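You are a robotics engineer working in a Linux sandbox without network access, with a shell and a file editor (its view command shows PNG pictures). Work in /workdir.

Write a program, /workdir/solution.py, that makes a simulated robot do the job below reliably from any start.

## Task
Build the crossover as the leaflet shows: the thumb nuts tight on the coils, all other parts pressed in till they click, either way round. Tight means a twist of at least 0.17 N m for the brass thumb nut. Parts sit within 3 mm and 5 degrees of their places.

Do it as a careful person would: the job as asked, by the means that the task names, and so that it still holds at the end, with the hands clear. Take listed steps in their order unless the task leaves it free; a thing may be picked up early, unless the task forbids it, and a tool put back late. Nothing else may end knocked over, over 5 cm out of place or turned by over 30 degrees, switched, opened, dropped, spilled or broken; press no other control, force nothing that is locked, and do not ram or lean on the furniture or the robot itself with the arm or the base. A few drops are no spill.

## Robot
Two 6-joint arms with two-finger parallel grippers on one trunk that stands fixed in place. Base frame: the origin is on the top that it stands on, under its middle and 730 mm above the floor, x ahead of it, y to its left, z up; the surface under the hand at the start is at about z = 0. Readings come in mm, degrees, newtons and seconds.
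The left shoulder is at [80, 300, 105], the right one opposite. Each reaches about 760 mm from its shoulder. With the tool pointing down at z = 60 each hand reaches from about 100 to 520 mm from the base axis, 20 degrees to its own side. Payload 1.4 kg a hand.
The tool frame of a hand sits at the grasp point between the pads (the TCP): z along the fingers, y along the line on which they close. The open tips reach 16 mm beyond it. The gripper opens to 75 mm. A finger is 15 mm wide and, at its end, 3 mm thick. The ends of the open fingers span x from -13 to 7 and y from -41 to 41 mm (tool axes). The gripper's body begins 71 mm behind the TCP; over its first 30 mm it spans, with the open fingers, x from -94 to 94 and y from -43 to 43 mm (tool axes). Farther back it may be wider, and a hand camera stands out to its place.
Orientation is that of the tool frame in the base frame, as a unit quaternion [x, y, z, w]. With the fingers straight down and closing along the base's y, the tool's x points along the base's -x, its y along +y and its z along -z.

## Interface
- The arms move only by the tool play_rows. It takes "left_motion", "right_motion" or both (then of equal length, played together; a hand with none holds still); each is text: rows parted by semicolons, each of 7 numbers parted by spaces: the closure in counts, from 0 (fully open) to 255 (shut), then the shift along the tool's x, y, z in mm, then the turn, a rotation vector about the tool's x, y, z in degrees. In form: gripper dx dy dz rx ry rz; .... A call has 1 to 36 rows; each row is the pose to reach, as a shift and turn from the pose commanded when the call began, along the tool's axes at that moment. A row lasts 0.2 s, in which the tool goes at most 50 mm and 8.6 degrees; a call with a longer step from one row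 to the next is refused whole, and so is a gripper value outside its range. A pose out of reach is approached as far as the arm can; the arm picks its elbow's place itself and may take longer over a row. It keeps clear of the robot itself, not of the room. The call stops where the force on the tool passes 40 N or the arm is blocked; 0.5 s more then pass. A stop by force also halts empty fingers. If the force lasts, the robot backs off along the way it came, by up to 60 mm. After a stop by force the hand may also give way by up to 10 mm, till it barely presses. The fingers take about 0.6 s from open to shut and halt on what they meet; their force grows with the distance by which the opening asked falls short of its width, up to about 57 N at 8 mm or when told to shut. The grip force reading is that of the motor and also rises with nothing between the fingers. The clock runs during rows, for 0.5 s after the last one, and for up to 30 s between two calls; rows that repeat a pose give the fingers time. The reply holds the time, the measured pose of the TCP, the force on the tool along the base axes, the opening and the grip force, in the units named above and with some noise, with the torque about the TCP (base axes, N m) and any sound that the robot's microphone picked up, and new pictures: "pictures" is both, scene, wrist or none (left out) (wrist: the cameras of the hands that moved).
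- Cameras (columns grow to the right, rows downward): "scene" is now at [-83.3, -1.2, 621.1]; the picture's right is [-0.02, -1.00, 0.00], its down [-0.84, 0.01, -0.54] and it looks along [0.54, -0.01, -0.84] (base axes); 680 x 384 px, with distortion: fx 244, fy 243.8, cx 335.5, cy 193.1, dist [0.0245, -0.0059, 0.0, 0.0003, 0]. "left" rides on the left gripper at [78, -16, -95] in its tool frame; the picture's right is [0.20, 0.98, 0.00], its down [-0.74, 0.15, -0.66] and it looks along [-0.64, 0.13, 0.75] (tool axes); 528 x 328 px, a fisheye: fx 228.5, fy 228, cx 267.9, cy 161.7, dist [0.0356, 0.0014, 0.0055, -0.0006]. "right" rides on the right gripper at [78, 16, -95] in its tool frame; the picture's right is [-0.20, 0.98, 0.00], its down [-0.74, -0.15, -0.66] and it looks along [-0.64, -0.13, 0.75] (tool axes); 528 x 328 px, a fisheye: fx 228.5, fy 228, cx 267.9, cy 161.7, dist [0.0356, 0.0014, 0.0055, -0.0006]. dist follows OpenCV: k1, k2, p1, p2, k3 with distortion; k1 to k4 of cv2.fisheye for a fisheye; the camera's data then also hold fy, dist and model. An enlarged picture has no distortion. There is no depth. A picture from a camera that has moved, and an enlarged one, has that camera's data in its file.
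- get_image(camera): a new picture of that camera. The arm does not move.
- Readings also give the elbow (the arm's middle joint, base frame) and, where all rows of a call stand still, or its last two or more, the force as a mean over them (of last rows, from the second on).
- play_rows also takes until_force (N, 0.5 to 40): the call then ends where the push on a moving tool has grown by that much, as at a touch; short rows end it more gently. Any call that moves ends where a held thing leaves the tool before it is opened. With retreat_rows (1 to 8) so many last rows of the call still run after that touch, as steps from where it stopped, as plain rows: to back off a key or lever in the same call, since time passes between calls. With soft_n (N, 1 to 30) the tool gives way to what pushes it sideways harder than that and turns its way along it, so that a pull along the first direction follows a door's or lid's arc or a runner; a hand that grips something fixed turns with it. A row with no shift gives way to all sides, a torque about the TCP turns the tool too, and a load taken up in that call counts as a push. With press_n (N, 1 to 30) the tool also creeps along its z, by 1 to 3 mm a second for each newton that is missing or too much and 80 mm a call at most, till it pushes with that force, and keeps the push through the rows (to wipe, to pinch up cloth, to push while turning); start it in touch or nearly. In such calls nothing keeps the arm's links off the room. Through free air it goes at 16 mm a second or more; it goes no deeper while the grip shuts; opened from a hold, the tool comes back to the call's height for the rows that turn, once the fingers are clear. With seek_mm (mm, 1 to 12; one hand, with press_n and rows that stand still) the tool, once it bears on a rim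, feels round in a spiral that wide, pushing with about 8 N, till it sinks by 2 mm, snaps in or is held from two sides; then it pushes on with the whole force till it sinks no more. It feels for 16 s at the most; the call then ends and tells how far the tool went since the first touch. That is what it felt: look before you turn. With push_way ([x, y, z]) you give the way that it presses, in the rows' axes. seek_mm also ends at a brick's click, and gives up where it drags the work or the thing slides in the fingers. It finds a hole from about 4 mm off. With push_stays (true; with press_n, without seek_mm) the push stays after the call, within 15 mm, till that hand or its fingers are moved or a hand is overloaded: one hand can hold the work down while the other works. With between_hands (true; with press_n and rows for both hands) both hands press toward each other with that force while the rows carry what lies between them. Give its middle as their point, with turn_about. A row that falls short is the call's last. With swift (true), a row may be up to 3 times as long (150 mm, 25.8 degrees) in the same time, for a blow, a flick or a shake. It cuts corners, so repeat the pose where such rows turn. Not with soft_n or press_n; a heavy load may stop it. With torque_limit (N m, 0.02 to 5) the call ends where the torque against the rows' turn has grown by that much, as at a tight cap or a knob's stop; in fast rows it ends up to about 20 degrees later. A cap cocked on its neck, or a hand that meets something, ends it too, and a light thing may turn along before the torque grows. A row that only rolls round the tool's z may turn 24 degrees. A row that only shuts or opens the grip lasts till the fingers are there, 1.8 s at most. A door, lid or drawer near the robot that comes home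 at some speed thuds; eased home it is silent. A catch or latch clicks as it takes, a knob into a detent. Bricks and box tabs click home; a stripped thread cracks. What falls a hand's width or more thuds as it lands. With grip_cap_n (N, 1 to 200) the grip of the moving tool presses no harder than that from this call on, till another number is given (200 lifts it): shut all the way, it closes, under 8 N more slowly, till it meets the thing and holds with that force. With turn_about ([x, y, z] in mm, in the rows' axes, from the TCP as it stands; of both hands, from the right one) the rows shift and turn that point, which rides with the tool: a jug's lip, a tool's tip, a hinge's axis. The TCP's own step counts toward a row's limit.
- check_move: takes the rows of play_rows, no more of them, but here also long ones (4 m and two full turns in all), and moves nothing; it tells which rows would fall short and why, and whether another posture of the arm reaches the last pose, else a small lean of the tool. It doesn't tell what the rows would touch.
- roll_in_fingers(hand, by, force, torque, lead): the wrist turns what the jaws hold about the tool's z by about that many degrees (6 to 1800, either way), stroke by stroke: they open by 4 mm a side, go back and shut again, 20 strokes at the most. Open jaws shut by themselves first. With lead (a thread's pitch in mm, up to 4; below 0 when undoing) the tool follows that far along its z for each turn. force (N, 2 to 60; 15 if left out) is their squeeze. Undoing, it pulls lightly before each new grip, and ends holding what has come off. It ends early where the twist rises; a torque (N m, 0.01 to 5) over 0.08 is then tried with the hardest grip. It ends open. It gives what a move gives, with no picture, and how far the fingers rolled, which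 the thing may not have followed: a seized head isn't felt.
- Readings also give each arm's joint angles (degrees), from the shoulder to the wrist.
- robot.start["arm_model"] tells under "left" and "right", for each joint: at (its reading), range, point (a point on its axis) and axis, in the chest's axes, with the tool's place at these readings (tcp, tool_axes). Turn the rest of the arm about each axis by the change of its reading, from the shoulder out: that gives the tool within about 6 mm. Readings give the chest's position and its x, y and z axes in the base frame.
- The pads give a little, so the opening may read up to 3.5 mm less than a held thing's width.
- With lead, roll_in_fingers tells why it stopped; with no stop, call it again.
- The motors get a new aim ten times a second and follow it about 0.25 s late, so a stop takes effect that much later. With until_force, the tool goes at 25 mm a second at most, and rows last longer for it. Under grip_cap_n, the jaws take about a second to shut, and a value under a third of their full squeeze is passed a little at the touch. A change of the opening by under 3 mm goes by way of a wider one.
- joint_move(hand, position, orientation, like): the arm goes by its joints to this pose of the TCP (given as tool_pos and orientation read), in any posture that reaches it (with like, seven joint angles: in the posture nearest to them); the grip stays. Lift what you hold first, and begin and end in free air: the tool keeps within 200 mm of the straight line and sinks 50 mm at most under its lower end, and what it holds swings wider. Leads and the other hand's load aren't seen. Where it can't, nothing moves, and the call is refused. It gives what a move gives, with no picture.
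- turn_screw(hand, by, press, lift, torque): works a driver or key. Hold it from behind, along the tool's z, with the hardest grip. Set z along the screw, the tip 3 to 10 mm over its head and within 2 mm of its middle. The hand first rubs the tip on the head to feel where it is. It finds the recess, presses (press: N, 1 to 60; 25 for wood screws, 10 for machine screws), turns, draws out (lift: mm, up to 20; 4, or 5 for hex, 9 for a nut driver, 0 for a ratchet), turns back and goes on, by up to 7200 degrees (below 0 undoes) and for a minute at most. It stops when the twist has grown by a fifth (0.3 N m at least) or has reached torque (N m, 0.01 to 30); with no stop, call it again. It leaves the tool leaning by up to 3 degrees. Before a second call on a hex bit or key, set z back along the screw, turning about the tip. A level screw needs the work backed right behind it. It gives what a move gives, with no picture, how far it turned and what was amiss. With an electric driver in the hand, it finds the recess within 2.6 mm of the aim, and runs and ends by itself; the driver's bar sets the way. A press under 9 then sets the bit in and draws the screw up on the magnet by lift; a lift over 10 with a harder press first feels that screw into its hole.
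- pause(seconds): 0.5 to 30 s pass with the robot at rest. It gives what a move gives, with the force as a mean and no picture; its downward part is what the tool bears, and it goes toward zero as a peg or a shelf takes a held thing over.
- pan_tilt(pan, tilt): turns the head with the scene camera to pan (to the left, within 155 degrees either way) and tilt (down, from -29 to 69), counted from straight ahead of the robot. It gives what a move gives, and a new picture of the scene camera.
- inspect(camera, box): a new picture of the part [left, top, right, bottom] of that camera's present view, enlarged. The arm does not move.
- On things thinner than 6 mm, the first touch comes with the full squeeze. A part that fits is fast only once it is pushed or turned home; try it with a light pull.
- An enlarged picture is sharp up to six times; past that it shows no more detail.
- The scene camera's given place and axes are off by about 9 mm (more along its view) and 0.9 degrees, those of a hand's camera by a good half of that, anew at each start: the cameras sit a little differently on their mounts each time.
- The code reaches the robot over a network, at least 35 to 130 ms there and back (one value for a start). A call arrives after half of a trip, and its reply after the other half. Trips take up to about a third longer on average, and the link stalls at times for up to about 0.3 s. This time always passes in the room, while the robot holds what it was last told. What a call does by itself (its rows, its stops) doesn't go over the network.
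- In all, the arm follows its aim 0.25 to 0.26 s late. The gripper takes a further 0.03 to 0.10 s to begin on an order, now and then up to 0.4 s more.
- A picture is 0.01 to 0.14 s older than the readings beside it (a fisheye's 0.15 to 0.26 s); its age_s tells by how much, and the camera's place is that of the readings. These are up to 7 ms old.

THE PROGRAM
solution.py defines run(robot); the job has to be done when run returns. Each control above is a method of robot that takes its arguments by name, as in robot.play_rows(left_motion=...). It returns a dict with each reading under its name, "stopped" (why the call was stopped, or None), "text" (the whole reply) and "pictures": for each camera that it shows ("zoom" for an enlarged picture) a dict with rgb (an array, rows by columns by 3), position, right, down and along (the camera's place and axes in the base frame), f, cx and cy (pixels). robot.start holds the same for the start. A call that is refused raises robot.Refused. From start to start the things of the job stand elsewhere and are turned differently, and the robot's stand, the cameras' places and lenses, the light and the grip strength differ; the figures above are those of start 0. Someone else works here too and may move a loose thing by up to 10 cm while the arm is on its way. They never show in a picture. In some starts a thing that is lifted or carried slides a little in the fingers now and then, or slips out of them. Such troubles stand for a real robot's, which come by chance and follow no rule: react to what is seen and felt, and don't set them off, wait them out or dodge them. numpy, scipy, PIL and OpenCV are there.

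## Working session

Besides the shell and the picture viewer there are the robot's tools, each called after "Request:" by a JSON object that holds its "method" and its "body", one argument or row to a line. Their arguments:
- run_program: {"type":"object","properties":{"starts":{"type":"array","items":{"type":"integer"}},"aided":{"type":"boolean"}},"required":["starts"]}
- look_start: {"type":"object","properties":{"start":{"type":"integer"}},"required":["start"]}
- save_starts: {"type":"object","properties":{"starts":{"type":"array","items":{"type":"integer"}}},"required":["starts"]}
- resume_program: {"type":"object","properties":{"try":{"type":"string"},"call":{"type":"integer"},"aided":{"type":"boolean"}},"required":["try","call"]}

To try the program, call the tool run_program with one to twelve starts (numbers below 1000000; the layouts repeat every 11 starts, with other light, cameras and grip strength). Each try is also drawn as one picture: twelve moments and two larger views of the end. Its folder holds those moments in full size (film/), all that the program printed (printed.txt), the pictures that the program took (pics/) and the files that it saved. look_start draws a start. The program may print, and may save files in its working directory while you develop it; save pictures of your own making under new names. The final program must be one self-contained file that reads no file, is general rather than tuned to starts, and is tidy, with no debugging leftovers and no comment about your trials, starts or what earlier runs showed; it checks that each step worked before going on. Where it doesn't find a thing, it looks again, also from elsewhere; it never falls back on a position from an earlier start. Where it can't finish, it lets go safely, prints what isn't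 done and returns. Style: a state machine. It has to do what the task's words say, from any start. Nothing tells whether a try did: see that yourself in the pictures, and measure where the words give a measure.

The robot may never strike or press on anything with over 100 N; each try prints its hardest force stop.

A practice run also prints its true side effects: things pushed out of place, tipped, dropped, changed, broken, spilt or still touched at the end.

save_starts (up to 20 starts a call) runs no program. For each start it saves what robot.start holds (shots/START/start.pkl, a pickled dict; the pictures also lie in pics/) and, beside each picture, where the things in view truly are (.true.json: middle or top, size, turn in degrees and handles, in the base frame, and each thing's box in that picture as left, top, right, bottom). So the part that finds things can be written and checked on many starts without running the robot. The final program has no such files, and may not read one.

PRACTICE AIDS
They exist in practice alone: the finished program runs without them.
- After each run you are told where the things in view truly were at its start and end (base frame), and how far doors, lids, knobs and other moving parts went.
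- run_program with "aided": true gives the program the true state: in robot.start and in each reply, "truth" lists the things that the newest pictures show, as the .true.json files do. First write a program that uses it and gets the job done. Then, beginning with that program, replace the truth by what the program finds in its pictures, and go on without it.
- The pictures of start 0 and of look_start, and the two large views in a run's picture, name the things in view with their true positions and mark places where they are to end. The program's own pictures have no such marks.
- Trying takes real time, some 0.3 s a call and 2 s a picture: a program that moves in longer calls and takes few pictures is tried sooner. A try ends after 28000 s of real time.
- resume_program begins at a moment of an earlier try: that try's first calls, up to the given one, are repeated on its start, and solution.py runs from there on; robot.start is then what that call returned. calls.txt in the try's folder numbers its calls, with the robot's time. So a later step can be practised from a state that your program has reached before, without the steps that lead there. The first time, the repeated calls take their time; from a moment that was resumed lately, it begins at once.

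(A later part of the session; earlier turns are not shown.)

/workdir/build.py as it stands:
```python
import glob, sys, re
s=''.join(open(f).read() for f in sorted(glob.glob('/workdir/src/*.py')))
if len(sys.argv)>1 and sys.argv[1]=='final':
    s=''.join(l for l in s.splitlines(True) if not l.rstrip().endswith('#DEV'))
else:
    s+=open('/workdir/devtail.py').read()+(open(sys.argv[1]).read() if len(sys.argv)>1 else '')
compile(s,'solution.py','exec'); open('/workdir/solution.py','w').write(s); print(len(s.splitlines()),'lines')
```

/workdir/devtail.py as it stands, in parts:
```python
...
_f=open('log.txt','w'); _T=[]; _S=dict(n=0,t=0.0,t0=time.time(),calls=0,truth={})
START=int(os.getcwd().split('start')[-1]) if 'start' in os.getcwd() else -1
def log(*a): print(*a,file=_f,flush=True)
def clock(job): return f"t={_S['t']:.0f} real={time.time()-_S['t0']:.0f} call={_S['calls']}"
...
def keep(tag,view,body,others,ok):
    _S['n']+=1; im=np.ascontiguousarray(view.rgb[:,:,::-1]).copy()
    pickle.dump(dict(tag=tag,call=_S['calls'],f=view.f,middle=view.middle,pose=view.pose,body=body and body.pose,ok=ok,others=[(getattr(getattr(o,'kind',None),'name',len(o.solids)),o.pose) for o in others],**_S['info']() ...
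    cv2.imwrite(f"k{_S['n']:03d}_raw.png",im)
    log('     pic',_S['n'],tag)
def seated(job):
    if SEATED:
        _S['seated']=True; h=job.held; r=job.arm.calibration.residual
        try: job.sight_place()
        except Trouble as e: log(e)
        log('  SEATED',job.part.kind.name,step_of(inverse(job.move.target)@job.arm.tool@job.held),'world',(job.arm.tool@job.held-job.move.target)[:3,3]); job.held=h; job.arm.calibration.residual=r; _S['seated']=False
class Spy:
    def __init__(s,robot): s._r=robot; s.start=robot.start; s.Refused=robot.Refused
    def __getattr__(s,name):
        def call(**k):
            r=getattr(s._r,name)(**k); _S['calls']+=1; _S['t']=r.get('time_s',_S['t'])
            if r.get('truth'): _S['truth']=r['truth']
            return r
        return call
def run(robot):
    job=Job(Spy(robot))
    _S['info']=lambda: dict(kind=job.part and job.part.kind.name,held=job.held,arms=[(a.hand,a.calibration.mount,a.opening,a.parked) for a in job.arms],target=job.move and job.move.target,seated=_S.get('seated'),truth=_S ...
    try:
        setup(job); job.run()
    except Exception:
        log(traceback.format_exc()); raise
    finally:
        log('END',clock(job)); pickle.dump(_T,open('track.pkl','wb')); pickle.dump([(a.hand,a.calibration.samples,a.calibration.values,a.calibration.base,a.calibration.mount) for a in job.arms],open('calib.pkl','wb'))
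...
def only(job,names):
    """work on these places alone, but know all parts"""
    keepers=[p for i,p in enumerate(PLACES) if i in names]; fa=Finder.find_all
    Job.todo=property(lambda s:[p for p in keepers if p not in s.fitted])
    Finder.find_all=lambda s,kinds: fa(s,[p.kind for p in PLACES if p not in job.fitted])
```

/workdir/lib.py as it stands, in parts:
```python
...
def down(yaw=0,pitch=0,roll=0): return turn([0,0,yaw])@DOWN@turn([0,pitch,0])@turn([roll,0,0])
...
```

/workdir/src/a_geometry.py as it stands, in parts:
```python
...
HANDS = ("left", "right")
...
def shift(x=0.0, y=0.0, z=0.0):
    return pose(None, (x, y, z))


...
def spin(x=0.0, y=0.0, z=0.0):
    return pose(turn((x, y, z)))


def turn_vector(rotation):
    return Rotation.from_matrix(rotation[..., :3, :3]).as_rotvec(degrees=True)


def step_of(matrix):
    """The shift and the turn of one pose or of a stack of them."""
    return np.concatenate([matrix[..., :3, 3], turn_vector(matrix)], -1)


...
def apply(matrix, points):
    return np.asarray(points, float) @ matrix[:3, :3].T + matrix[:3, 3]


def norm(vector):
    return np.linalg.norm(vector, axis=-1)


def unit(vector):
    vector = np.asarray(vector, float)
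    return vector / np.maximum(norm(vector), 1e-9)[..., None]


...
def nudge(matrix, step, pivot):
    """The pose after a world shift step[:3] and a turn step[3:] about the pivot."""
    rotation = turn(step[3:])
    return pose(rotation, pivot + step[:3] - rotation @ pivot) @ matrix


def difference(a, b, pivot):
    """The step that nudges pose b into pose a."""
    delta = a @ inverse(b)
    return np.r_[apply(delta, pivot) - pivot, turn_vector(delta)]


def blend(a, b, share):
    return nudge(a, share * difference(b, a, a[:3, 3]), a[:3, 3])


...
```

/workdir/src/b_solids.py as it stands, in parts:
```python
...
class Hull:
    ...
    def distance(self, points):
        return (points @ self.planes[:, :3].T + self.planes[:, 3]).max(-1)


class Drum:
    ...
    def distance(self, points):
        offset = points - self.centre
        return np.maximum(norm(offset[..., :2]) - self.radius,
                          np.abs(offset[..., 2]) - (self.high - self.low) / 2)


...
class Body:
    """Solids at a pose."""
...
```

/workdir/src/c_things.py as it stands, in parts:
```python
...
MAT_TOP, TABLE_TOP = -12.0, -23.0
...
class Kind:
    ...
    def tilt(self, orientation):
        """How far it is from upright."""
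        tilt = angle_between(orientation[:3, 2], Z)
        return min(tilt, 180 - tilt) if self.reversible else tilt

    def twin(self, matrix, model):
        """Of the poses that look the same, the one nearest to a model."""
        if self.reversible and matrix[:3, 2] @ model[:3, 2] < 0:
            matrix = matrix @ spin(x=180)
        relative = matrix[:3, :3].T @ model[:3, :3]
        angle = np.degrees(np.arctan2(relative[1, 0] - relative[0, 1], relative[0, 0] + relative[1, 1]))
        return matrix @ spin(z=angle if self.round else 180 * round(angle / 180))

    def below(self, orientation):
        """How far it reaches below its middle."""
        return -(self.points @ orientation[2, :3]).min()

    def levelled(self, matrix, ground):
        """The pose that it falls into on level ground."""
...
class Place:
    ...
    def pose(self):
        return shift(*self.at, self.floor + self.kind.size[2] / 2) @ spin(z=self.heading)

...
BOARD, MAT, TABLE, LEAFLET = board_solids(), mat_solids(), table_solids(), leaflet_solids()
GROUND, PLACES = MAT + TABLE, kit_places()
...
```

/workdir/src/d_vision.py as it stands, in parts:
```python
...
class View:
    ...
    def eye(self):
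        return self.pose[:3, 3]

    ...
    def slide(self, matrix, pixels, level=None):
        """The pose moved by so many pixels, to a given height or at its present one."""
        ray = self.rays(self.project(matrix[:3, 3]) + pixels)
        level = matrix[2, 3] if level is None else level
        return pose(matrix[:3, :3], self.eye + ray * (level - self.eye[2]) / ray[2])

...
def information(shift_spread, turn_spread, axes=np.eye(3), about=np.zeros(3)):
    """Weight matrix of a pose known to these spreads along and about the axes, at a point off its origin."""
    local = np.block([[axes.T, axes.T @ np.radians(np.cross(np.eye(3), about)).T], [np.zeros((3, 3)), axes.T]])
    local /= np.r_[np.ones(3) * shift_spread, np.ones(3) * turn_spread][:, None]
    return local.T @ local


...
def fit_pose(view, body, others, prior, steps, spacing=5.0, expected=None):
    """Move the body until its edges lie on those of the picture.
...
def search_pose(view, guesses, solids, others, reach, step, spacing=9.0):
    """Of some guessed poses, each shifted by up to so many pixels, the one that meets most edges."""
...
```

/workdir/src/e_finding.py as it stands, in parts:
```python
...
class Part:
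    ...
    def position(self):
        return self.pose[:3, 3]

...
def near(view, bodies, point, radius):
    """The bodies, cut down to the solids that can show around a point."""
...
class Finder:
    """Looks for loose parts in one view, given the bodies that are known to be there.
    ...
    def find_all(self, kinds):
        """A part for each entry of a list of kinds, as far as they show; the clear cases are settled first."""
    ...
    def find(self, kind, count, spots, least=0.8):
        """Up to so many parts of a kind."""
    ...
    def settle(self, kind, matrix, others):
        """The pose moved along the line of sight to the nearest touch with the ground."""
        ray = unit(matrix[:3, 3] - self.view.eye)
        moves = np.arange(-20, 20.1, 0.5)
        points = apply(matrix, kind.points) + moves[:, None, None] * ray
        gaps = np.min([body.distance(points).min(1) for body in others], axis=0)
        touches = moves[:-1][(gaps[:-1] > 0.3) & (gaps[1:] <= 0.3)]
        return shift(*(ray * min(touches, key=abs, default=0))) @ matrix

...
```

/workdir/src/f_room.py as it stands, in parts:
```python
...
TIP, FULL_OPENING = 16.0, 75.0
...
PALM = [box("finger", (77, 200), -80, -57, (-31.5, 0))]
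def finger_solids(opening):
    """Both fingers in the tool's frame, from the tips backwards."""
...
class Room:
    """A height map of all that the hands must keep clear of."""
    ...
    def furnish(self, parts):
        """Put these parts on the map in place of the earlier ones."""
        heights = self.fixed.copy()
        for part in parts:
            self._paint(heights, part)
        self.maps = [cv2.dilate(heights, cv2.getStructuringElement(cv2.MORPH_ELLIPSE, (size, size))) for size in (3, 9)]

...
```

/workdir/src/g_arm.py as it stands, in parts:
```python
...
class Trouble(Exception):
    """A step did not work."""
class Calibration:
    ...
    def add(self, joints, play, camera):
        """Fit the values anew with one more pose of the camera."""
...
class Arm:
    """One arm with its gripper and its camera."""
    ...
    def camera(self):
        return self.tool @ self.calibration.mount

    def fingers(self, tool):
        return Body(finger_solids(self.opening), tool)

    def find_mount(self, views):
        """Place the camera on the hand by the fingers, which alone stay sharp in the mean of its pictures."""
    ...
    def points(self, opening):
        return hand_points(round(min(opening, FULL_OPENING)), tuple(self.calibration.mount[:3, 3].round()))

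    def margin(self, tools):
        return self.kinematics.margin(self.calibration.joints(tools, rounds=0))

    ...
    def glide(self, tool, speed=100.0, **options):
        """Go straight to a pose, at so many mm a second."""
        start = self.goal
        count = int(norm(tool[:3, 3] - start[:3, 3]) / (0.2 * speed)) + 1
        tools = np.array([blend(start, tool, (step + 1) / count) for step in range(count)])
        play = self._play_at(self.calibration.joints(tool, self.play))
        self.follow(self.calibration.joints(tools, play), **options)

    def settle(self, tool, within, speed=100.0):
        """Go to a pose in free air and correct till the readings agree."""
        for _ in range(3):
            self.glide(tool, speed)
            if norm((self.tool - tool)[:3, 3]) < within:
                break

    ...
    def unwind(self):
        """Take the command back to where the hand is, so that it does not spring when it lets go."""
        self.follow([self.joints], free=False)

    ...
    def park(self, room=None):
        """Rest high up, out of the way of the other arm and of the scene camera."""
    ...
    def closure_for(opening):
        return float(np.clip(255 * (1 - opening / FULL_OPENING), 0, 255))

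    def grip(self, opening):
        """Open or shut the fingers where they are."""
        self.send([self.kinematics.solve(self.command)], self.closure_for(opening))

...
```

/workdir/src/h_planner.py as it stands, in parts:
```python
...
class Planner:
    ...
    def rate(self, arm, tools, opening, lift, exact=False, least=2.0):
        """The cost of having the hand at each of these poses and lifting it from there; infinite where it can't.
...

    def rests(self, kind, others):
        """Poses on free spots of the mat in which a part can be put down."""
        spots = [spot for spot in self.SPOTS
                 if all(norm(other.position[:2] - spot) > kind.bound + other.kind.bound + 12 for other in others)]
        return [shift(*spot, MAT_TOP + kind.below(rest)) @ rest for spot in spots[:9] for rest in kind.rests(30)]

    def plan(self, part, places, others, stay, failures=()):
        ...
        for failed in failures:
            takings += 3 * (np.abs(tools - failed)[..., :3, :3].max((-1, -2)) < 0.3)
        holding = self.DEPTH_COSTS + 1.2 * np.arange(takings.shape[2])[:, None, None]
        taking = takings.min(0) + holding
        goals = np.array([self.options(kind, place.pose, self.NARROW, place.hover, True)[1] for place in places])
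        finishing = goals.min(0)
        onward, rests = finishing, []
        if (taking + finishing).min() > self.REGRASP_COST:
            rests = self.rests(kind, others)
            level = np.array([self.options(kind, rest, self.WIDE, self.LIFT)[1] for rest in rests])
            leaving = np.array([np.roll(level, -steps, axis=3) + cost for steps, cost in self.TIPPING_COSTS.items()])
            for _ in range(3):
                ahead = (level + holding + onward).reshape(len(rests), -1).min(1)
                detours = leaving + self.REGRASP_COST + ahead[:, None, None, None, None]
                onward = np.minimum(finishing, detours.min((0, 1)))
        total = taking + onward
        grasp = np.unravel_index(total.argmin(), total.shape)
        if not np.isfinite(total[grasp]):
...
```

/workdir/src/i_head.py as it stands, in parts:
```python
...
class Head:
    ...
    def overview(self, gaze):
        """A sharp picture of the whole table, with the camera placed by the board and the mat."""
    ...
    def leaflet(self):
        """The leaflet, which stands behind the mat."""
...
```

```bash
cd /workdir && cat > src/j_job.py <<'E'


# ----------------------------------------------------------------------------
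# The job. Each state does one step, checks it and returns the next state.
# ----------------------------------------------------------------------------

def raised(tool, height):
    """The tool drawn back upwards within the plane of its fingers."""
    return shift(*(height * unit(Z - tool[2, 1] * tool[:3, 1]))) @ tool


class Job:
    MOST_FAILURES = 8
    NUT_PITCH, NUT_TURNS, NUT_TORQUE, NUT_OPENING = 1.0, 6.0, 0.33, 42.0

    def __init__(self, robot):
        self.robot = robot
        self.head = Head(robot)
        self.arms = [Arm(robot, hand) for hand in HANDS]
        self.fixed = [Body(BOARD, np.eye(4)), Body(GROUND, np.eye(4))]
        self.room = self.planner = None
        self.loose, self.fitted, self.slack = [], {}, None  # slack: the place of a nut that is yet to be tightened
        self.part = self.place = self.move = None
        self.held, self.engaged = None, False  # the held part's pose in the tool; whether it is in its socket
        self.counts, self.failed_grasps = Counter(), []

    def run(self):
        state = self.survey
        while state:
            log(f'[{state.__name__}]', clock(self))  #DEV
            try:
                state = state()
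            except (Trouble, self.robot.Refused) as trouble:
                print(f"{state.__name__}: {trouble}")
                log('TROUBLE', trouble)  #DEV
                if state == self.stop:
                    break
                state = self.stop if self.count("failures") > self.MOST_FAILURES else self.recover
        for place in self.todo:
            print(f"Not done: the {place.kind.name} at {place.at} is not fitted.")
        if self.slack:
            print(f"Not done: the thumb nut at {self.slack.at} is not tight.")

    def count(self, name):
        self.counts[name] += 1
        return self.counts[name]

    @property
    def todo(self):
        return [place for place in PLACES if place not in self.fitted]

    @property
    def arm(self):
        return self.move.arm

    def others(self):
        """All parts but the one at hand."""
        return [part for part in (*self.loose, *self.fitted.values()) if part is not self.part]

    def give_way(self, arm):
        for other in self.arms:
            if other is not arm:
                other.park(self.room)

    def travel(self, arm, tool, opening):
        self.give_way(arm)
        load = np.zeros((0, 3)) if self.held is None else apply(self.held, self.part.kind.points)
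        arm.calibration.residual = np.eye(4)
        arm.travel(arm.calibration.joints(tool), self.room, np.vstack([arm.points(opening), load]))

    # -- Seeing with a hand's camera -------------------------------------------

    def surroundings(self, arm, view):
        """What a hand's camera may see besides the board: the ground, the parts and the hand."""
        tool = view.pose @ inverse(arm.calibration.mount)
        carried = [] if self.held is None else [Body(self.part.solids, tool @ self.held)]
        return [*self.fixed[1:], *self.others(), Body(finger_solids(arm.opening) + PALM, tool), *carried]

    def register(self, arm, view, guess, prior, stages):
        """Correct the pose of a hand's camera by the board's edges."""
        view.pose = inverse(guess) @ view.pose
        for steps in stages:
            fit = fit_pose(view, self.fixed[0], self.surroundings(arm, view), prior, steps, 6)
            view.pose = inverse(fit.pose) @ view.pose
        log('  register', round(fit.support, 2), round(fit.evidence), difference(view.pose, arm.camera, arm.tool[:3, 3]))  #DEV
        keep('board', view, self.fixed[0], self.surroundings(arm, view), fit.support)  #DEV
        return fit.support > 0.47

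    def sight_board(self, arm, point):
        """Take a picture of the board round a point and take out what is left of the arm's error there."""
        for radius, reach in ((62, 4.5), (110, 14)):
            view = arm.look(point, radius)
            guess = search_pose(view, [np.eye(4)], BOARD, self.surroundings(arm, view), reach * view.scale(point), 2.5)
            if self.register(arm, view, guess, information(2.5, 0.35, about=point), ((2.5, 1.5), (1.0,))):
                arm.calibration.residual = view.pose @ inverse(arm.camera) @ arm.calibration.residual
                return view
        raise Trouble("the board does not show in the hand's picture")

    def sight_part(self, arm, kind, point, radius):
        """The loose part of this kind that a hand's camera shows near a point, if any."""
        view = arm.look(point, radius)
        scenery = [self.fixed[0], *self.surroundings(arm, view)]
        finder = Finder(view, scenery, point, 1.5)
        spots = finder.spots(kind)
        found = finder.find(kind, 1, spots[norm((spots - point)[:, :2]) < radius][:3])
        keep('look', view, found[0] if found else None, scenery, bool(found))  #DEV
        for part in found:
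            grounded = finder.settle(kind, part.pose, self.fixed)
            log('  size cue', kind.name, (part.pose - grounded)[:3, 3])  #DEV
            part.pose = blend(grounded, part.pose, 0.6 if kind.round else 0.3)
            return part

    def sight_near(self, arm, view, expected, axes, sway):
        """Fit the part at hand where it is expected or, if that fits better, slid and turned in the given axes."""
        kind, centre = self.part.kind, expected[:3, 3]
        fingers = Body(finger_solids(arm.opening), view.pose @ inverse(arm.calibration.mount))
        others = near(view, [*self.fixed, *self.others(), fingers], centre, 2.5 * kind.bound)
        scale = view.scale(centre)
        steps = np.maximum(scale * np.array([0.7, 0.45, 0.25, 0.15]), 0.8)
        guesses = [nudge(expected, np.r_[0, 0, 0, pitch * axes[:, 1]], centre) for pitch in (-24, -12, 0, 12, 24)]
        guess = search_pose(view, guesses, kind.solids, others, 11 * scale, 0.6 * scale, 1.5 * scale)
        firm, slid = (fit_pose(view, Body(kind.solids, start), others, information(1.0, spread, axes), steps, 0.7 * scale)
                      for start, spread in ((expected, 0.05), (guess, sway)))
        fit = slid if slid.support > firm.support + 0.08 else firm
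        log('  near', round(firm.support, 2), round(slid.support, 2), 'firm', step_of(inverse(expected) @ firm.pose)[:3] @ expected[:3, :3].T @ axes, 'slid', *(difference(slid.pose, expected, centre).reshape(2, 3) @ axes), 'SLID' * (fit is slid))  #DEV
        keep('held', view, Body(kind.solids, fit.pose), others, fit.support)  #DEV
        if fit.support < 0.45:
            raise Trouble(f"the {kind.name} does not show where it should")
        return fit.pose

    def sight_held(self, view, level=None):
        """See how the held part lies in the fingers.

        One picture tells little of its distance. That follows from the height at which it is known to
        stand or, in free air, from the fact that a part which slides goes straight down.
        """
        tool = view.pose @ inverse(self.arm.calibration.mount)
        expected = tool @ self.held
        seen = self.sight_near(self.arm, view, expected, tool[:3, :3], (0.5, 6, 0.5))
        seen = self.plumb(view, seen, expected) if level is None else view.slide(seen, 0, level)
        log('  held', *(difference(seen, expected, expected[:3, 3]).reshape(2, 3)))  #DEV
        self.held = inverse(tool) @ seen

    @staticmethod
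    def plumb(view, seen, model):
        """A pose moved along the line of sight till it is as nearly above or below a model as can be."""
        ray, gap = seen[:3, 3] - view.eye, (model - seen)[:2, 3]
        return shift(*(ray * (gap @ ray[:2]) / (ray[:2] @ ray[:2]))) @ seen

    def check_grip(self, arm, width):
        if not -4 < arm.opening - width < 2:
            raise Trouble(f"the fingers are {arm.opening:.0f} mm apart on a part {width:.0f} mm wide")

    # -- Finding things --------------------------------------------------------

    def survey(self):
        """Find the loose parts with the scene camera."""
        self.part = None
        self.give_way(None)
        view = self.head.overview(self.count("surveys") - 1)
        if self.room is None:
            self.fixed.append(self.head.leaflet())
            self.room = Room(self.fixed)
            self.planner = Planner(self.arms, self.room)
        finder = Finder(view, [*self.fixed, *self.fitted.values()], np.zeros(3), 0.1)
        self.loose = finder.find_all([place.kind for place in self.todo])
        log('  found', len(self.loose), 'of', len(self.todo), [(p.kind.name, p.position.round().tolist()) for p in self.loose])  #DEV
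        keep('scene', view, None, [], True)  #DEV
        self.room.furnish(self.others())
        return self.calibrate

    def viewpoints(self, arm, targets, distance):
        """Poses in free air from which a hand's camera is aimed at one of these points."""
        aim = inverse(shift(z=distance)) @ inverse(arm.calibration.mount)
        tools = np.array([shift(*target) @ spin(z=heading) @ spin(y=180 + pitch) @ spin(x=lean)
                          @ pose(arm.calibration.mount[:3, :3]) @ aim
                          for target in targets for heading in range(0, 360, 20)
                          for pitch in (-10, 12, 34) for lean in (-20, 0, 20)])
        costs = self.planner.rate(arm, tools, FULL_OPENING, 10, least=36)
        return tools[np.isfinite(costs) & (arm.margin(tools) > 12)]

    def calibrate(self):
        """Calibrate each arm from a few widely different views of the board."""
        for arm in self.arms:
            calibration = arm.calibration
            if len(calibration.samples) >= 7:
                continue
            calibration.base = self.head.base
            side = np.sign((calibration.base @ np.r_[arm.kinematics.base, 1])[1])
            tools = self.viewpoints(arm, [(x, side * y, 0) for x in (-30, 20) for y in (-40, 30, 95)], 235)
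            joints = calibration.joints(tools) * (2.5, 1.5, 1.5, 1.5, 1.5, 0.7)
            chosen = [norm(joints - joints.mean(0)).argmin()]
            for _ in range(11):
                chosen.append(norm(joints[:, None] - joints[chosen]).min(1).argmax())
            chosen[1:7] = sorted(chosen[1:7], key=lambda index: joints[index, 5])
            views, mounted = [], False
            for tool in tools[chosen]:
                if len(calibration.samples) < 7:
                    self.travel(arm, tool, FULL_OPENING)
                    views.append(arm.look(apply(arm.camera, (0, -12, 235)), 160))
                    mounted |= arm.find_mount(views)
                    self.add_sample(arm, views[-1])
            log('  values', arm.hand, step_of(calibration.mount), '\n', calibration.values)  #DEV
            if len(calibration.samples) < 7 or not mounted:
                calibration.samples = []
                raise Trouble(f"the {arm.hand} hand's camera does not show the board and the fingers")
        return self.choose

    def add_sample(self, arm, view):
        view.pose = arm.camera
        guesses = [nudge(np.eye(4), np.r_[0, 0, 0, angle * view.pose[:3, 2]], view.eye) for angle in (-4, 0, 4)]
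        guess = search_pose(view, guesses, BOARD, self.surroundings(arm, view), 45 if arm.calibration.samples else 84, 3)
        if self.register(arm, view, guess, information(20, 3), ((3, 3, 2), (1.3, 0.8))):
            arm.calibration.add(arm.joints, arm.play, view.pose)

    def search(self):
        """Look for a missing part from elsewhere: with the head turned, then with the hands' cameras."""
        searches, kind = self.count("searches"), self.todo[0].kind
        if searches > 4:
            print(f"There is no {kind.name} that a hand can take.")
            return self.stop
        if searches != 3:
            return self.survey
        self.part = None
        for arm, side in zip(self.arms, (1, -1)):
            for x, y in ((-160, 60), (-130, 300), (20, 320), (170, 280), (140, 80), (0, 60)):
                target = np.array([x, side * y, MAT_TOP])
                tools = self.viewpoints(arm, [target], 270)
                if len(tools):
                    self.travel(arm, tools[self.planner.rate(arm, tools, FULL_OPENING, 10).argmin()], FULL_OPENING)
                    part = self.sight_part(arm, kind, target, 170)
                    if part:
                        self.loose.append(part)
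                        return self.choose
        return self.survey

    # -- Picking up ------------------------------------------------------------

    def plan(self, part, stay):
        self.part = part
        self.room.furnish(self.others())
        places = [place for place in self.todo if place.kind is part.kind]
        move, place = self.planner.plan(part, places, self.others(), stay, self.failed_grasps)
        log('  plan', part.kind.name, step_of(part.pose).round(), move and f'{move.arm.hand} {move.width} {move.opening} {step_of(move.tool @ spin(y=180)).round()} cost {move.cost:.1f} {move.final} {step_of(move.target).round()}')  #DEV
        return move, place

    def choose(self):
        """Of the parts that come next in the leaflet, take the one that is easiest."""
        if self.slack:
            return self.tighten
        if not self.todo:
            return self.verify
        plans = [(*self.plan(part, 0.4), part) for part in self.loose if part.kind is self.todo[0].kind]
        plans = [plan for plan in plans if plan[0]]
        if not plans:
            return self.search
        self.move, self.place, self.part = min(plans, key=lambda plan: plan[0].cost)
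        self.counts["looks"] = self.counts["misses"] = self.counts["regrips"] = 0
        return self.look

    def look(self):
        """Go above the part, find it from close by and plan again."""
        arm, part = self.arm, self.part
        self.room.furnish([part, *self.others()])
        arm.closure = arm.closure_for(self.move.opening)
        above = raised(self.move.tool, Planner.LIFT)
        self.travel(arm, above, self.move.opening)
        seen = (self.sight_part(arm, part.kind, part.position, part.kind.bound + 26)
                or self.sight_part(arm, part.kind, part.position, 130))
        if not seen:
            raise Trouble(f"the {part.kind.name} is not where it was")
        log('  seen', round(seen.support, 2), round(seen.colour, 2), seen.position - part.position, 'tilt', round(part.kind.tilt(seen.pose), 1))  #DEV
        moved = norm(seen.position - part.position)
        part.pose = part.kind.twin(seen.pose, part.pose)
        looks = self.count("looks")
        move, place = self.plan(part, 1.5 * looks)
        if move is None or looks > 5:
            raise Trouble(f"there is no grasp for the {part.kind.name}")
        self.move, self.place = move, place
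        change = difference(raised(move.tool, Planner.LIFT), above, above[:3, 3])
        return self.grasp if move.arm is arm and moved < 15 and norm(change[3:]) < 32 else self.look

    def grasp(self):
        """Take the part, and see how it lies in the fingers before it leaves the ground."""
        arm, move, part = self.arm, self.move, self.part
        self.failed_grasps.append(move.tool)
        arm.closure = arm.closure_for(move.opening)
        if norm(turn_vector(inverse(arm.goal) @ move.tool)) > 6:
            arm.glide(raised(move.tool, Planner.LIFT))
        arm.settle(raised(move.tool, part.kind.bound + 4), 1.5)
        arm.settle(move.tool, 1.2, 60)
        arm.grip(0)
        self.check_grip(arm, move.width)
        self.held = inverse(move.tool) @ part.pose
        self.held[[0, 2], 3] = apply(inverse(arm.tool), part.position)[[0, 2]]
        self.sight_held(arm.look(part.position, part.kind.bound + 9), part.position[2])
        arm.glide(raised(arm.goal, Planner.LIFT))
        self.check_grip(arm, move.width)
        return self.carry if move.final else self.set_down

    def set_down(self):
        """Leave the part on the mat for a new grasp."""
        arm, move, part = self.arm, self.move, self.part
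        self.travel(arm, shift(z=Planner.LIFT - 10) @ move.target @ inverse(self.held), move.width)
        self.check_grip(arm, move.width)
        self.sight_held(arm.look(move.target[:3, 3] + (Planner.LIFT - 10) * Z, part.kind.bound + 12))
        self.put(move.target)
        self.failed_grasps.pop()
        if self.count("regrasps") > 5:
            raise Trouble(f"the {part.kind.name} does not come to lie as it should")
        return self.choose

    def put(self, target):
        """Lower the held part on to the mat and let go of it."""
        arm, tool = self.arm, target @ inverse(self.held)
        arm.settle(shift(z=6) @ tool, 2.0)
        arm.glide(shift(z=-0.5) @ tool, 25, free=False)
        arm.grip(self.move.width + Planner.WIDE)
        self.held = None
        self.part.pose = self.part.kind.levelled(target, MAT_TOP)
        arm.glide(raised(tool, Planner.LIFT))

    # -- Fitting ---------------------------------------------------------------

    def height(self):
        """How far the held part is above its place."""
        return (self.arm.tool @ self.held)[2, 3] - self.place.pose[2, 3]

    def seat(self, height=0.0):
        """The tool's pose that has the held part so far above its place."""
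        return shift(z=height) @ self.move.target @ inverse(self.held)

    def offset(self):  #DEV
        foot = (0, 0, -np.sign(self.move.target[2, 2]) * self.part.kind.size[2] / 2)  #DEV
        return (apply(self.arm.tool @ self.held, foot) - apply(self.move.target, foot))[:2]  #DEV

    def sight_place(self, level=None):
        """See the board and the held part in one picture."""
        self.check_grip(self.arm, self.move.width)
        view = self.sight_board(self.arm, (self.arm.tool @ self.held)[:3, 3] - 6 * Z)
        self.sight_held(view, level)
        return view

    def carry(self):
        """Bring the part above its place, turned the way that leaves the hand most room."""
        arm, move, place = self.arm, self.move, self.place
        targets = place.pose @ place.kind.symmetries
        tools = targets @ inverse(self.held)
        costs = self.planner.rate(arm, tools, move.width + Planner.NARROW, place.hover, True, least=-3.0)
        log('  carry', costs.min())  #DEV
        if not np.isfinite(costs.min()):
            raise Trouble(f"the {place.kind.name} can't be fitted the way it lies in the fingers")
        costs += np.nan_to_num(np.abs(arm.calibration.joints(tools) - arm.joints).max(-1)) / 150
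        move.target = targets[costs.argmin()]
        self.travel(arm, self.seat(place.hover), move.width)
        return self.align

    def align(self):
        """Hold the part a little above its stud or socket and correct by a picture."""
        arm, gap = self.arm, self.place.depth + 7
        for _ in range(3):
            self.sight_place()
            log('  offset', self.offset(), 'height', round(self.height(), 1))  #DEV
            change = difference(self.seat(gap), arm.tool, arm.tool[:3, 3])
            if norm(change[:3]) < 3 and norm(change[3:]) < 2:
                break
            arm.settle(self.seat(gap), 2.0, 40)
        return self.insert

    def insert(self):
        """Lower the part; if it stays on the rim, see where it is and try again."""
        arm, place = self.arm, self.place
        arm.clicked = False
        arm.glide(self.seat(place.depth - 6), 20, push=2.0)
        log('  entered', round(self.height() - place.depth, 1), 'offset', self.offset(), arm.clicked)  #DEV
        if not arm.clicked:
            view = self.sight_place()
            held = arm.tool @ self.held
            depth = place.depth + place.pose[2, 3] - self.plumb(view, held, place.pose)[2, 3]
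            log('  depth', round(depth, 1), round(place.depth - self.height(), 1), 'offset', self.offset())  #DEV
            if depth < 2.5:
                if self.count("misses") > 11:
                    raise Trouble(f"the {place.kind.name} does not go in")
                self.held = inverse(arm.tool) @ view.slide(held, 0, place.pose[2, 3] + place.depth)
                log('  blocked, offset', self.offset())  #DEV
                arm.glide(shift(z=5) @ arm.tool, 40, free=False)
                arm.glide(self.seat(place.depth + 7), 40)
                return self.insert
        self.engaged = True
        return self.press if place.fixing == "click" else self.lower

    def rest(self):
        """How far above its place the part is when the hand lets go."""
        return self.NUT_TURNS * self.NUT_PITCH * (self.place.fixing == "thread")

    def lower(self):
        """Slide a coil down its stud, or a nut down to its thread, easing off where it catches."""
        for _ in range(10):
            before = self.height()
            if before < self.rest() + 1.5:
                break
            self.arm.glide(self.seat(max(self.rest(), before - 10)), 40, push=1.5)
            log('  lowered', round(self.height() - self.rest(), 1), 'offset', self.offset())  #DEV
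            if self.height() < self.rest() + 3:
                break
            if before - self.height() < 3:
                self.arm.glide(self.seat(self.height() + 4), 40, free=False)
        return self.release

    def press(self):
        """Press the part home till it clicks."""
        arm = self.arm
        for force in (12, 19, 25, 30):
            if not arm.clicked:
                arm.glide(self.seat(), 25, push=force)
                log('  pressed', force, round(self.height(), 1), 'offset', self.offset(), arm.clicked)  #DEV
        arm.glide(self.seat(), 40, push=1.0)
        log('  eased', round(self.height(), 1), 'offset', self.offset())  #DEV
        return self.release

    def release(self):
        """Let go, and see whether the part is home; if it is not, take it again, higher up, and go on."""
        arm, place, kind = self.arm, self.place, self.part.kind
        seated(self)  #DEV
        arm.grip(self.move.width + Planner.NARROW)
        self.held, self.engaged = None, False
        view = self.sight_board(arm, place.pose[:3, 3])
        expected = shift(z=self.rest()) @ self.move.target
        seen = self.plumb(view, self.sight_near(arm, view, expected, arm.tool[:3, :3], 4), expected)
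        miss = difference(kind.twin(seen, expected), expected, expected[:3, 3])
        log('  home', miss, arm.clicked)  #DEV
        if not (arm.clicked if place.fixing == "click" else norm(miss[:3]) < 2.5 and norm(miss[3:]) < 8):
            return self.regrip(seen)
        self.loose.remove(self.part)
        self.fitted[place], self.part = Part(kind, place.pose), None
        self.room.furnish(self.others())
        if place.fixing == "thread":
            self.slack = place
        arm.glide(shift(z=kind.size[2] / 2 + 14) @ arm.tool, 80)
        return self.tighten if self.slack else self.done

    def regrip(self, seen):
        arm = self.arm
        if self.count("regrips") > 3:
            raise Trouble(f"the {self.part.kind.name} does not go home")
        tips = apply(arm.tool, (0, 0, TIP))[2] - seen[2, 3]
        arm.glide(shift(z=np.clip(self.part.kind.size[2] / 2 - 5 - tips, 0, 4)) @ arm.tool, 40)
        arm.grip(0)
        self.check_grip(arm, self.move.width)
        self.held = inverse(arm.tool) @ seen
        self.sight_place()
        arm.glide(self.seat(self.height() + 2), 40, free=False)
        return self.insert

    def tighten(self):
        """Run the nut down stroke by stroke, the last turns slowly, till the twist shows it tight."""
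        place = self.place = self.slack
        self.part = self.fitted[place]
        self.room.furnish(self.others())
        arm, tools = self.planner.stroke(place, self.NUT_OPENING)
        if arm is None:
            raise Trouble("no hand can turn the thumb nut")
        self.room.furnish([self.part, *self.others()])
        arm.closure = arm.closure_for(self.NUT_OPENING)
        self.travel(arm, shift(z=place.hover) @ tools[0], self.NUT_OPENING)
        left = self.turns_left(arm)
        sweep = (len(tools) - 1) * Planner.PITCH_STEP / 360

        def stroke(turns):
            return arm.calibration.joints(shift(z=self.NUT_PITCH * max(turns, 0)) @ tools)

        arm.settle(shift(z=self.NUT_PITCH * left) @ tools[0], 1.0, 60)
        while left > -3:
            arm.grip(0)
            self.check_grip(arm, place.kind.size[0])
            free, start = left - sweep > 1.0, arm.tool
            twist = arm.twist(stroke(left - 1.5), None if free else self.NUT_TORQUE)
            left -= (10 - turn_vector(arm.tool @ inverse(start))[2]) % 360 / 360 - 10 / 360
            log('  stroke', free, round(left, 2), 'twist', round(twist, 2), arm.stopped, 'at', (arm.tool @ inverse(tools[0]) @ place.pose)[:3, 3] - place.pose[:3, 3], arm.opening)  #DEV
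            if twist > self.NUT_TORQUE - 0.05:
                break
            arm.grip(self.NUT_OPENING)
            arm.twist(stroke(left)[::-1], None)
        else:
            raise Trouble("the thumb nut does not get tight")
        arm.unwind()
        arm.grip(self.NUT_OPENING)
        arm.glide(shift(z=place.hover) @ arm.tool, 80)
        if self.turns_left(arm) > 2:
            raise Trouble("the thumb nut is tight before it is down")
        self.slack = self.part = None
        return self.done

    def turns_left(self, arm):
        """How many turns the nut is above its coil, as a picture shows."""
        home = self.place.pose
        view = self.sight_board(arm, home[:3, 3])
        seen = self.sight_near(arm, view, shift(z=3) @ home, arm.tool[:3, :3], 2)
        log('  nut above', round((self.plumb(view, seen, home) - home)[2, 3], 1))  #DEV
        return (self.plumb(view, seen, home) - home)[2, 3] / self.NUT_PITCH

    def done(self):
        print(f"Fitted: the {self.place.kind.name} at {self.place.at}.")
        self.counts = Counter(checks=self.counts["checks"])
        self.failed_grasps = []
        return self.choose

    # -- Troubles and the end --------------------------------------------------

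    def free_hands(self):
        """Put a part that is still held back on the mat, open the fingers and lift the hands."""
        for arm in self.arms:
            if arm.parked:
                continue
            if self.held is not None and not self.engaged and arm.closure > 250 and arm.opening > 4:
                self.put_back()
                continue
            if arm.closure > 250:
                arm.unwind()
                arm.grip(arm.opening + Planner.NARROW + 2)
            self.held, self.engaged = None, False
            self.rise(arm)

    def rise(self, arm):
        """Lift a hand straight up, clear of the tallest things."""
        height = 85 - apply(arm.tool, (0, 0, TIP))[2]
        for rise in np.arange(height, 3, -10):
            if arm.margin(raised(arm.tool, rise)) > 1:
                arm.glide(raised(arm.tool, rise), 80)
                break

    def put_back(self):
        arm, kind = self.arm, self.part.kind
        self.rise(arm)
        lying = pose((arm.tool @ self.held)[:3, :3])
        targets = np.array([shift(*spot, MAT_TOP + kind.below(rest) + 1) @ spin(z=angle) @ rest
                            for rest in (pose(kind.levelled(lying, 0)[:3, :3]), lying)
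                            for spot in self.planner.spots(kind, self.others()) for angle in range(-90, 91, 30)])
        costs = self.planner.rate(arm, targets @ inverse(self.held), self.move.width + Planner.WIDE, Planner.LIFT, least=-2.0)
        costs += 3 * (np.arange(len(targets)) >= len(targets) / 2) + norm(targets[:, :2, 3] - arm.tool[:2, 3]) / 100
        if not np.isfinite(costs.min()):
            raise Trouble(f"there is no room to put the {kind.name} down")
        target = targets[costs.argmin()]
        self.travel(arm, shift(z=Planner.LIFT - 10) @ target @ inverse(self.held), self.move.width)
        self.put(target)

    def recover(self):
        """After a trouble, free the hands and look at the table afresh."""
        if self.engaged and self.arm.opening > self.move.width - 4:
            return self.release
        self.free_hands()
        return self.survey

    def verify(self):
        """With the hands clear, see that every part is in its place."""
        self.part = None
        self.give_way(None)
        view, missing = self.head.overview(self.count("checks") - 1), []
        for place, part in self.fitted.items():
            self.part = part
            others = near(view, [*self.fixed, *self.others()], part.position, 2 * part.kind.bound)
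            fit = fit_pose(view, part, others, information(1.0, 0.5), (1.3, 0.8), 2.5)
            miss = norm((self.plumb(view, fit.pose, part.pose) - part.pose)[:3, 3])
            log('  verify', part.kind.name, round(fit.support, 2), round(miss, 1))  #DEV
            if fit.support < 0.35 or miss > 3:
                missing.append(place)
        keep('scene', view, None, [], True)  #DEV
        if missing and self.counts["checks"] < 3:
            return self.verify
        for place in missing:
            del self.fitted[place]
        return self.survey if missing else self.stop

    def stop(self):
        self.free_hands()
        self.give_way(None)


def run(robot):
    Job(robot).run()
E
python - <<'E'
def sub(f,a,b):
    s=open(f).read(); assert s.count(a)==1,(f,a,s.count(a)); open(f,'w').write(s.replace(a,b))
f='/workdir/src/h_planner.py'
sub(f,'''    def rests(self, kind, others):
        """Poses on free spots of the mat in which a part can be put down."""
        spots = [spot for spot in self.SPOTS
                 if all(norm(other.position[:2] - spot) > kind.bound + other.kind.bound + 12 for other in others)]
        return [shift(*spot, MAT_TOP + kind.below(rest)) @ rest for spot in spots[:9] for rest in kind.rests(30)]
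''','''    def spots(self, kind, others):
        """Spots on the mat with room for a part."""
        return [spot for spot in self.SPOTS
                if all(norm(other.position[:2] - spot) > kind.bound + other.kind.bound + 12 for other in others)]
''')
sub(f,'''            rests = self.rests(kind, others)
''','''            rests = [shift(*spot, MAT_TOP + kind.below(rest)) @ rest
                     for spot in self.spots(kind, others)[:9] for rest in kind.rests(30)]
''')
f='/workdir/src/g_arm.py'
sub(f,'''    def fingers(self, tool):
        return Body(finger_solids(self.opening), tool)

''','')
f='/workdir/src/e_finding.py'
sub(f,'''        moves = np.arange(-20, 20.1, 0.5)''','''        moves = np.arange(-20, 20.1, 0.25)''')
sub(f,'''(gaps[:-1] > 0.3) & (gaps[1:] <= 0.3)]''','''(gaps[:-1] > 0) & (gaps[1:] <= 0)]''')
f='/workdir/devtail.py'
s=open(f).read()
a=s.index('def seated'); b=s.index('class Spy')
s=s[:a]+'''def seated(job):
    if SEATED and job.held is not None:
        _S['seated']=True; h=job.held; r=job.arm.calibration.residual
        try: job.sight_place(job.place.pose[2,3]+job.rest())
        except Trouble as e: log(e)
        log('  SEATED',job.part.kind.name,'held error',(job.arm.tool@h-job.arm.tool@job.held)[:3,3],'off',(job.arm.tool@job.held-job.move.target)[:2,3]); job.held=h; job.arm.calibration.residual=r; _S['seated']=False
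'''+s[b:]
s=s.replace("    log('     pic',_S['n'],tag)\n","    _f.seek(_f.tell()-1); log('  #%d'%_S['n'])\n")
s=s.replace("target=job.move and job.move.target,","target=job.move and job.move.target,rest=job.place and job.rest(),")
open(f,'w').write(s)
E
cat > cfg.py <<'E'
VERBOSE=False; SEATED=True
def setup(job): only(job,{0:[2,5,10,9],3:[6,8,13,10],5:[10,11,7,8],9:[0,3,14,12]}[START%11])
E
python build.py cfg.py
```

```text
2155 lines
```

Request:
{"method": "run_program", "body": {
  "starts": [0,3,5,9]
}}

```text
start 0: the program ran to its end; ended at 592 s after 348 calls; force stops 0; side effects: none; picture: runs/024_start0/film.png
truly, at the start (base frame, mm): large copper coil middle [439.0, 339.0, 26.0], turned 177.0 degrees; medium copper coil middle [209.0, 220.0, 24.0], turned -47.0 degrees; small copper coil middle [195.0, 306.0, 22.0], turned -26.0 degrees; brass thumb nut middle [339.0, 392.0, 21.0], turned -101.0 degrees; brass thumb nut middle [177.0, 25.0, 10.0], turned -119.0 degrees; brass thumb nut middle [484.0, 120.0, 21.0], turned -150.0 degrees; ceramic resistor middle [330.0, -224.0, 20.0], turned -116.0 degrees; ceramic resistor middle [256.0, -291.0, 20.0], turned -137.0 degrees; green terminal block middle [227.0, 68.0, 21.0], turned -5.0 degrees; green terminal block middle [396.0, -250.0, 21.0], turned 93.0 degrees; orange blade fuse middle [195.0, -229.0, 22.0], turned -110.0 degrees; yellow can capacitor middle [478.0, -97.0, 34.0], turned 41.0 degrees; blue can capacitor middle [558.0, -261.0, 20.0], turned 65.0 degrees; red can capacitor middle [493.0, -226.0, 29.0], turned 13.0 degrees; black can capacitor middle [323.0, -125.0, 26.0], turned 7.0 degrees; circuit board middle [357.0, 65.0, 38.0], turned -90.0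 degrees
truly, at the end (base frame, mm): large copper coil middle [439.0, 339.0, 26.0], turned 177.0 degrees; medium copper coil middle [209.0, 220.0, 24.0], turned -47.0 degrees; small copper coil middle [396.0, 4.0, 33.0], turned -63.0 degrees; brass thumb nut middle [396.0, 4.0, 53.0], turned 114.0 degrees; brass thumb nut middle [177.0, 25.0, 10.0], turned -119.0 degrees; brass thumb nut middle [484.0, 120.0, 21.0], turned -150.0 degrees; ceramic resistor middle [330.0, -224.0, 20.0], turned -116.0 degrees; ceramic resistor middle [256.0, -291.0, 20.0], turned -137.0 degrees; green terminal block middle [227.0, 68.0, 21.0], turned -5.0 degrees; green terminal block middle [355.0, -74.0, 32.0], turned 89.0 degrees; orange blade fuse middle [403.0, -48.0, 34.0], turned 89.0 degrees; yellow can capacitor middle [478.0, -97.0, 34.0], turned 41.0 degrees; blue can capacitor middle [558.0, -261.0, 20.0], turned 65.0 degrees; red can capacitor middle [493.0, -226.0, 29.0], turned 13.0 degrees; black can capacitor middle [323.0, -125.0, 26.0], turned 7.0 degrees; cable reeler crank middle [306.0, 680.0, 312.0], turned to 0.0 degrees (shut 0.0, open 360.0)
truly, parts that move: flight case left latch turns from 0 (shut) to 70 (open) degrees: 0 at the start, 0 to 0 on the way, 0 at the end; cable reeler crank turns from 0 (shut) to 360 (open) degrees: 0 at the start, 0 to 0 on the way, 0 at the end
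carry: the small coil can't be fitted the way it lies in the fingers
carry: the small coil can't be fitted the way it lies in the fingers
carry: the small coil can't be fitted the way it lies in the fingers
Fitted: the small coil at (40, -60).
tighten: row 1 steps farther than a row can; nothing moved
Fitted: the thumb nut at (40, -60).
Fitted: the terminal block at (0, -139).
align: the right arm was stopped: out of reach
Fitted: the fuse at (48, -112).

start 3: the program ran to its end; ended at 898 s after 625 calls; force stops 0; side effects: none; picture: runs/024_start3/film.png
truly, at the start (base frame, mm): large copper coil middle [503.0, 400.0, 26.0], turned 0.0 degrees; medium copper coil middle [208.0, 365.0, 24.0], turned -57.0 degrees; small copper coil middle [454.0, 326.0, 22.0], turned -177.0 degrees; brass thumb nut middle [472.0, 41.0, 21.0], turned -143.0 degrees; brass thumb nut middle [503.0, 270.0, 21.0], turned 113.0 degrees; brass thumb nut middle [471.0, 163.0, 21.0], turned -111.0 degrees; ceramic resistor middle [373.0, -201.0, 20.0], turned -118.0 degrees; ceramic resistor middle [254.0, -299.0, 20.0], turned 12.0 degrees; green terminal block middle [208.0, -11.0, 21.0], turned -85.0 degrees; green terminal block middle [220.0, -128.0, 21.0], turned -171.0 degrees; orange blade fuse middle [406.0, -151.0, 22.0], turned -3.0 degrees; yellow can capacitor middle [234.0, 51.0, 34.0], turned 1.0 degrees; blue can capacitor middle [501.0, -108.0, 31.0], turned -15.0 degrees; red can capacitor middle [553.0, -221.0, 18.0], turned 149.0 degrees; black can capacitor middle [510.0, -235.0, 26.0], turned 86.0 degrees; circuit board middle [357.0, 65.0, 38.0], turned -90.0 degrees
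truly, at the end (base frame, mm): large copper coil middle [503.0, 400.0, 26.0], turned 0.0 degrees; medium copper coil middle [208.0, 365.0, 24.0], turned -56.0 degrees; small copper coil middle [454.0, 326.0, 22.0], turned -177.0 degrees; brass thumb nut middle [472.0, 41.0, 21.0], turned -143.0 degrees; brass thumb nut middle [503.0, 270.0, 21.0], turned 113.0 degrees; brass thumb nut middle [471.0, 163.0, 21.0], turned -111.0 degrees; ceramic resistor middle [316.0, -6.0, 31.0], turned -91.0 degrees; ceramic resistor middle [254.0, -299.0, 20.0], turned 12.0 degrees; green terminal block middle [208.0, -11.0, 21.0], turned -85.0 degrees; green terminal block middle [358.0, 205.0, 32.0], turned 89.0 degrees; orange blade fuse middle [418.0, -174.0, 16.0], turned 0.0 degrees; yellow can capacitor middle [234.0, 51.0, 34.0], turned 1.0 degrees; blue can capacitor middle [501.0, -108.0, 31.0], turned -15.0 degrees; red can capacitor middle [553.0, -221.0, 18.0], turned 149.0 degrees; black can capacitor middle [510.0, -235.0, 26.0], turned 86.0 degrees; cable reeler crank middle [306.0, 680.0, 312.0], turned to 0.0 degrees (shut 0.0, open 360.0)
truly, parts that move: flight case left latch turns from 0 (shut) to 70 (open) degrees: 0 at the start, 0 to 0 on the way, 0 at the end; cable reeler crank turns from 0 (shut) to 360 (open) degrees: 0 at the start, 0 to 0 on the way, 0 at the end
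Fitted: the resistor at (-40, -72).
Fitted: the terminal block at (0, 139).
insert: the fuse does not go in
align: the right arm was stopped: out of reach
insert: the fuse does not go in
align: a pose is out of reach
insert: the fuse does not go in
insert: the fuse does not go in
insert: the fuse does not go in
insert: the fuse does not go in
align: a pose is out of reach
Not done: the fuse at (48, -112) is not fitted.
Not done: the blue capacitor at (-37, 47) is not fitted.

start 5: the program ran to its end; ended at 306 s after 223 calls; force stops 0; side effects: none; picture: runs/024_start5/film.png
truly, at the start (base frame, mm): large copper coil middle [330.0, 287.0, 26.0], turned 97.0 degrees; medium copper coil middle [210.0, 68.0, 24.0], turned -145.0 degrees; small copper coil middle [460.0, 372.0, 22.0], turned 145.0 degrees; brass thumb nut middle [167.0, 218.0, 10.0], turned 86.0 degrees; brass thumb nut middle [233.0, 169.0, 21.0], turned -144.0 degrees; brass thumb nut middle [198.0, 347.0, 21.0], turned 29.0 degrees; ceramic resistor middle [509.0, -81.0, 20.0], turned -179.0 degrees; ceramic resistor middle [393.0, -151.0, 20.0], turned 14.0 degrees; green terminal block middle [174.0, 139.0, 16.0], turned -71.0 degrees; green terminal block middle [260.0, -297.0, 21.0], turned 36.0 degrees; orange blade fuse middle [447.0, -233.0, 22.0], turned 162.0 degrees; yellow can capacitor middle [327.0, -193.0, 34.0], turned -134.0 degrees; blue can capacitor middle [490.0, -226.0, 31.0], turned -95.0 degrees; red can capacitor middle [465.0, 23.0, 29.0], turned 110.0 degrees; black can capacitor middle [178.0, -119.0, 15.0], turned -108.0 degrees; circuit board middle [357.0, 65.0, 38.0], turned -90.0 degrees
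truly, at the end (base frame, mm): large copper coil middle [330.0, 287.0, 26.0], turned 97.0 degrees; medium copper coil middle [210.0, 68.0, 24.0], turned -145.0 degrees; small copper coil middle [460.0, 372.0, 22.0], turned 145.0 degrees; brass thumb nut middle [167.0, 218.0, 10.0], turned 86.0 degrees; brass thumb nut middle [233.0, 169.0, 21.0], turned -144.0 degrees; brass thumb nut middle [198.0, 347.0, 21.0], turned 29.0 degrees; ceramic resistor middle [509.0, -81.0, 20.0], turned -179.0 degrees; ceramic resistor middle [316.0, -40.0, 31.0], turned 90.0 degrees; green terminal block middle [357.0, 204.0, 32.0], turned 90.0 degrees; green terminal block middle [260.0, -297.0, 21.0], turned 36.0 degrees; orange blade fuse middle [404.0, -48.0, 34.0], turned -90.0 degrees; yellow can capacitor middle [327.0, -193.0, 34.0], turned -134.0 degrees; blue can capacitor middle [490.0, -226.0, 31.0], turned -95.0 degrees; red can capacitor middle [465.0, 23.0, 29.0], turned 110.0 degrees; black can capacitor middle [319.0, 29.0, 37.0], turned -163.0 degrees; cable reeler crank middle [306.0, 680.0, 312.0], turned to 0.0 degrees (shut 0.0, open 360.0)
truly, parts that move: flight case left latch turns from 0 (shut) to 70 (open) degrees: 0 at the start, 0 to 0 on the way, 0 at the end; cable reeler crank turns from 0 (shut) to 360 (open) degrees: 0 at the start, 0 to 0 on the way, 0 at the end
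Fitted: the resistor at (-40, -105).
Fitted: the terminal block at (0, 139).
Fitted: the fuse at (48, -112).
insert: the black capacitor does not go in
Fitted: the black capacitor at (-37, -36).

start 9: the program ran to its end; ended at 523 s after 303 calls; force stops 0; side effects: none; picture: runs/024_start9/film.png
truly, at the start (base frame, mm): large copper coil middle [234.0, 324.0, 26.0], turned 175.0 degrees; medium copper coil middle [492.0, 287.0, 24.0], turned -170.0 degrees; small copper coil middle [218.0, 253.0, 22.0], turned -27.0 degrees; brass thumb nut middle [153.0, 148.0, 10.0], turned 145.0 degrees; brass thumb nut middle [389.0, 342.0, 21.0], turned -8.0 degrees; brass thumb nut middle [333.0, 368.0, 21.0], turned -116.0 degrees; ceramic resistor middle [491.0, 97.0, 20.0], turned -10.0 degrees; ceramic resistor middle [235.0, -26.0, 20.0], turned -164.0 degrees; green terminal block middle [518.0, -257.0, 21.0], turned 98.0 degrees; green terminal block middle [246.0, -260.0, 21.0], turned -15.0 degrees; orange blade fuse middle [481.0, -86.0, 22.0], turned -92.0 degrees; yellow can capacitor middle [480.0, -325.0, 23.0], turned 159.0 degrees; blue can capacitor middle [423.0, -177.0, 31.0], turned 40.0 degrees; red can capacitor middle [164.0, 25.0, 12.0], turned 1.0 degrees; black can capacitor middle [153.0, -260.0, 15.0], turned -137.0 degrees; circuit board middle [357.0, 65.0, 38.0], turned -90.0 degrees
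truly, at the end (base frame, mm): large copper coil middle [396.0, 151.0, 37.0], turned 171.0 degrees; medium copper coil middle [492.0, 287.0, 24.0], turned -170.0 degrees; small copper coil middle [218.0, 253.0, 22.0], turned -27.0 degrees; brass thumb nut middle [153.0, 148.0, 10.0], turned 145.0 degrees; brass thumb nut middle [396.0, 150.0, 61.0], turned -112.0 degrees; brass thumb nut middle [333.0, 368.0, 21.0], turned -116.0 degrees; ceramic resistor middle [491.0, 97.0, 20.0], turned -10.0 degrees; ceramic resistor middle [235.0, -26.0, 20.0], turned -164.0 degrees; green terminal block middle [518.0, -257.0, 21.0], turned 98.0 degrees; green terminal block middle [246.0, -260.0, 21.0], turned -16.0 degrees; orange blade fuse middle [481.0, -86.0, 22.0], turned -92.0 degrees; yellow can capacitor middle [319.0, 160.0, 45.0], turned 13.0 degrees; blue can capacitor middle [423.0, -177.0, 31.0], turned 40.0 degrees; red can capacitor middle [319.0, 68.0, 40.0], turned 74.0 degrees; black can capacitor middle [153.0, -260.0, 15.0], turned -137.0 degrees; cable reeler crank middle [306.0, 680.0, 312.0], turned to 0.0 degrees (shut 0.0, open 360.0)
truly, parts that move: flight case left latch turns from 0 (shut) to 70 (open) degrees: 0 at the start, 0 to 0 on the way, 0 at the end; cable reeler crank turns from 0 (shut) to 360 (open) degrees: 0 at the start, 0 to 0 on the way, 0 at the end
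Fitted: the large coil at (40, 85).
tighten: row 1 steps farther than a row can; nothing moved
tighten: row 1 steps farther than a row can; nothing moved
tighten: row 1 steps farther than a row can; nothing moved
Fitted: the thumb nut at (40, 85).
Fitted: the red capacitor at (-37, 3).
Fitted: the yellow capacitor at (-37, 95).
```

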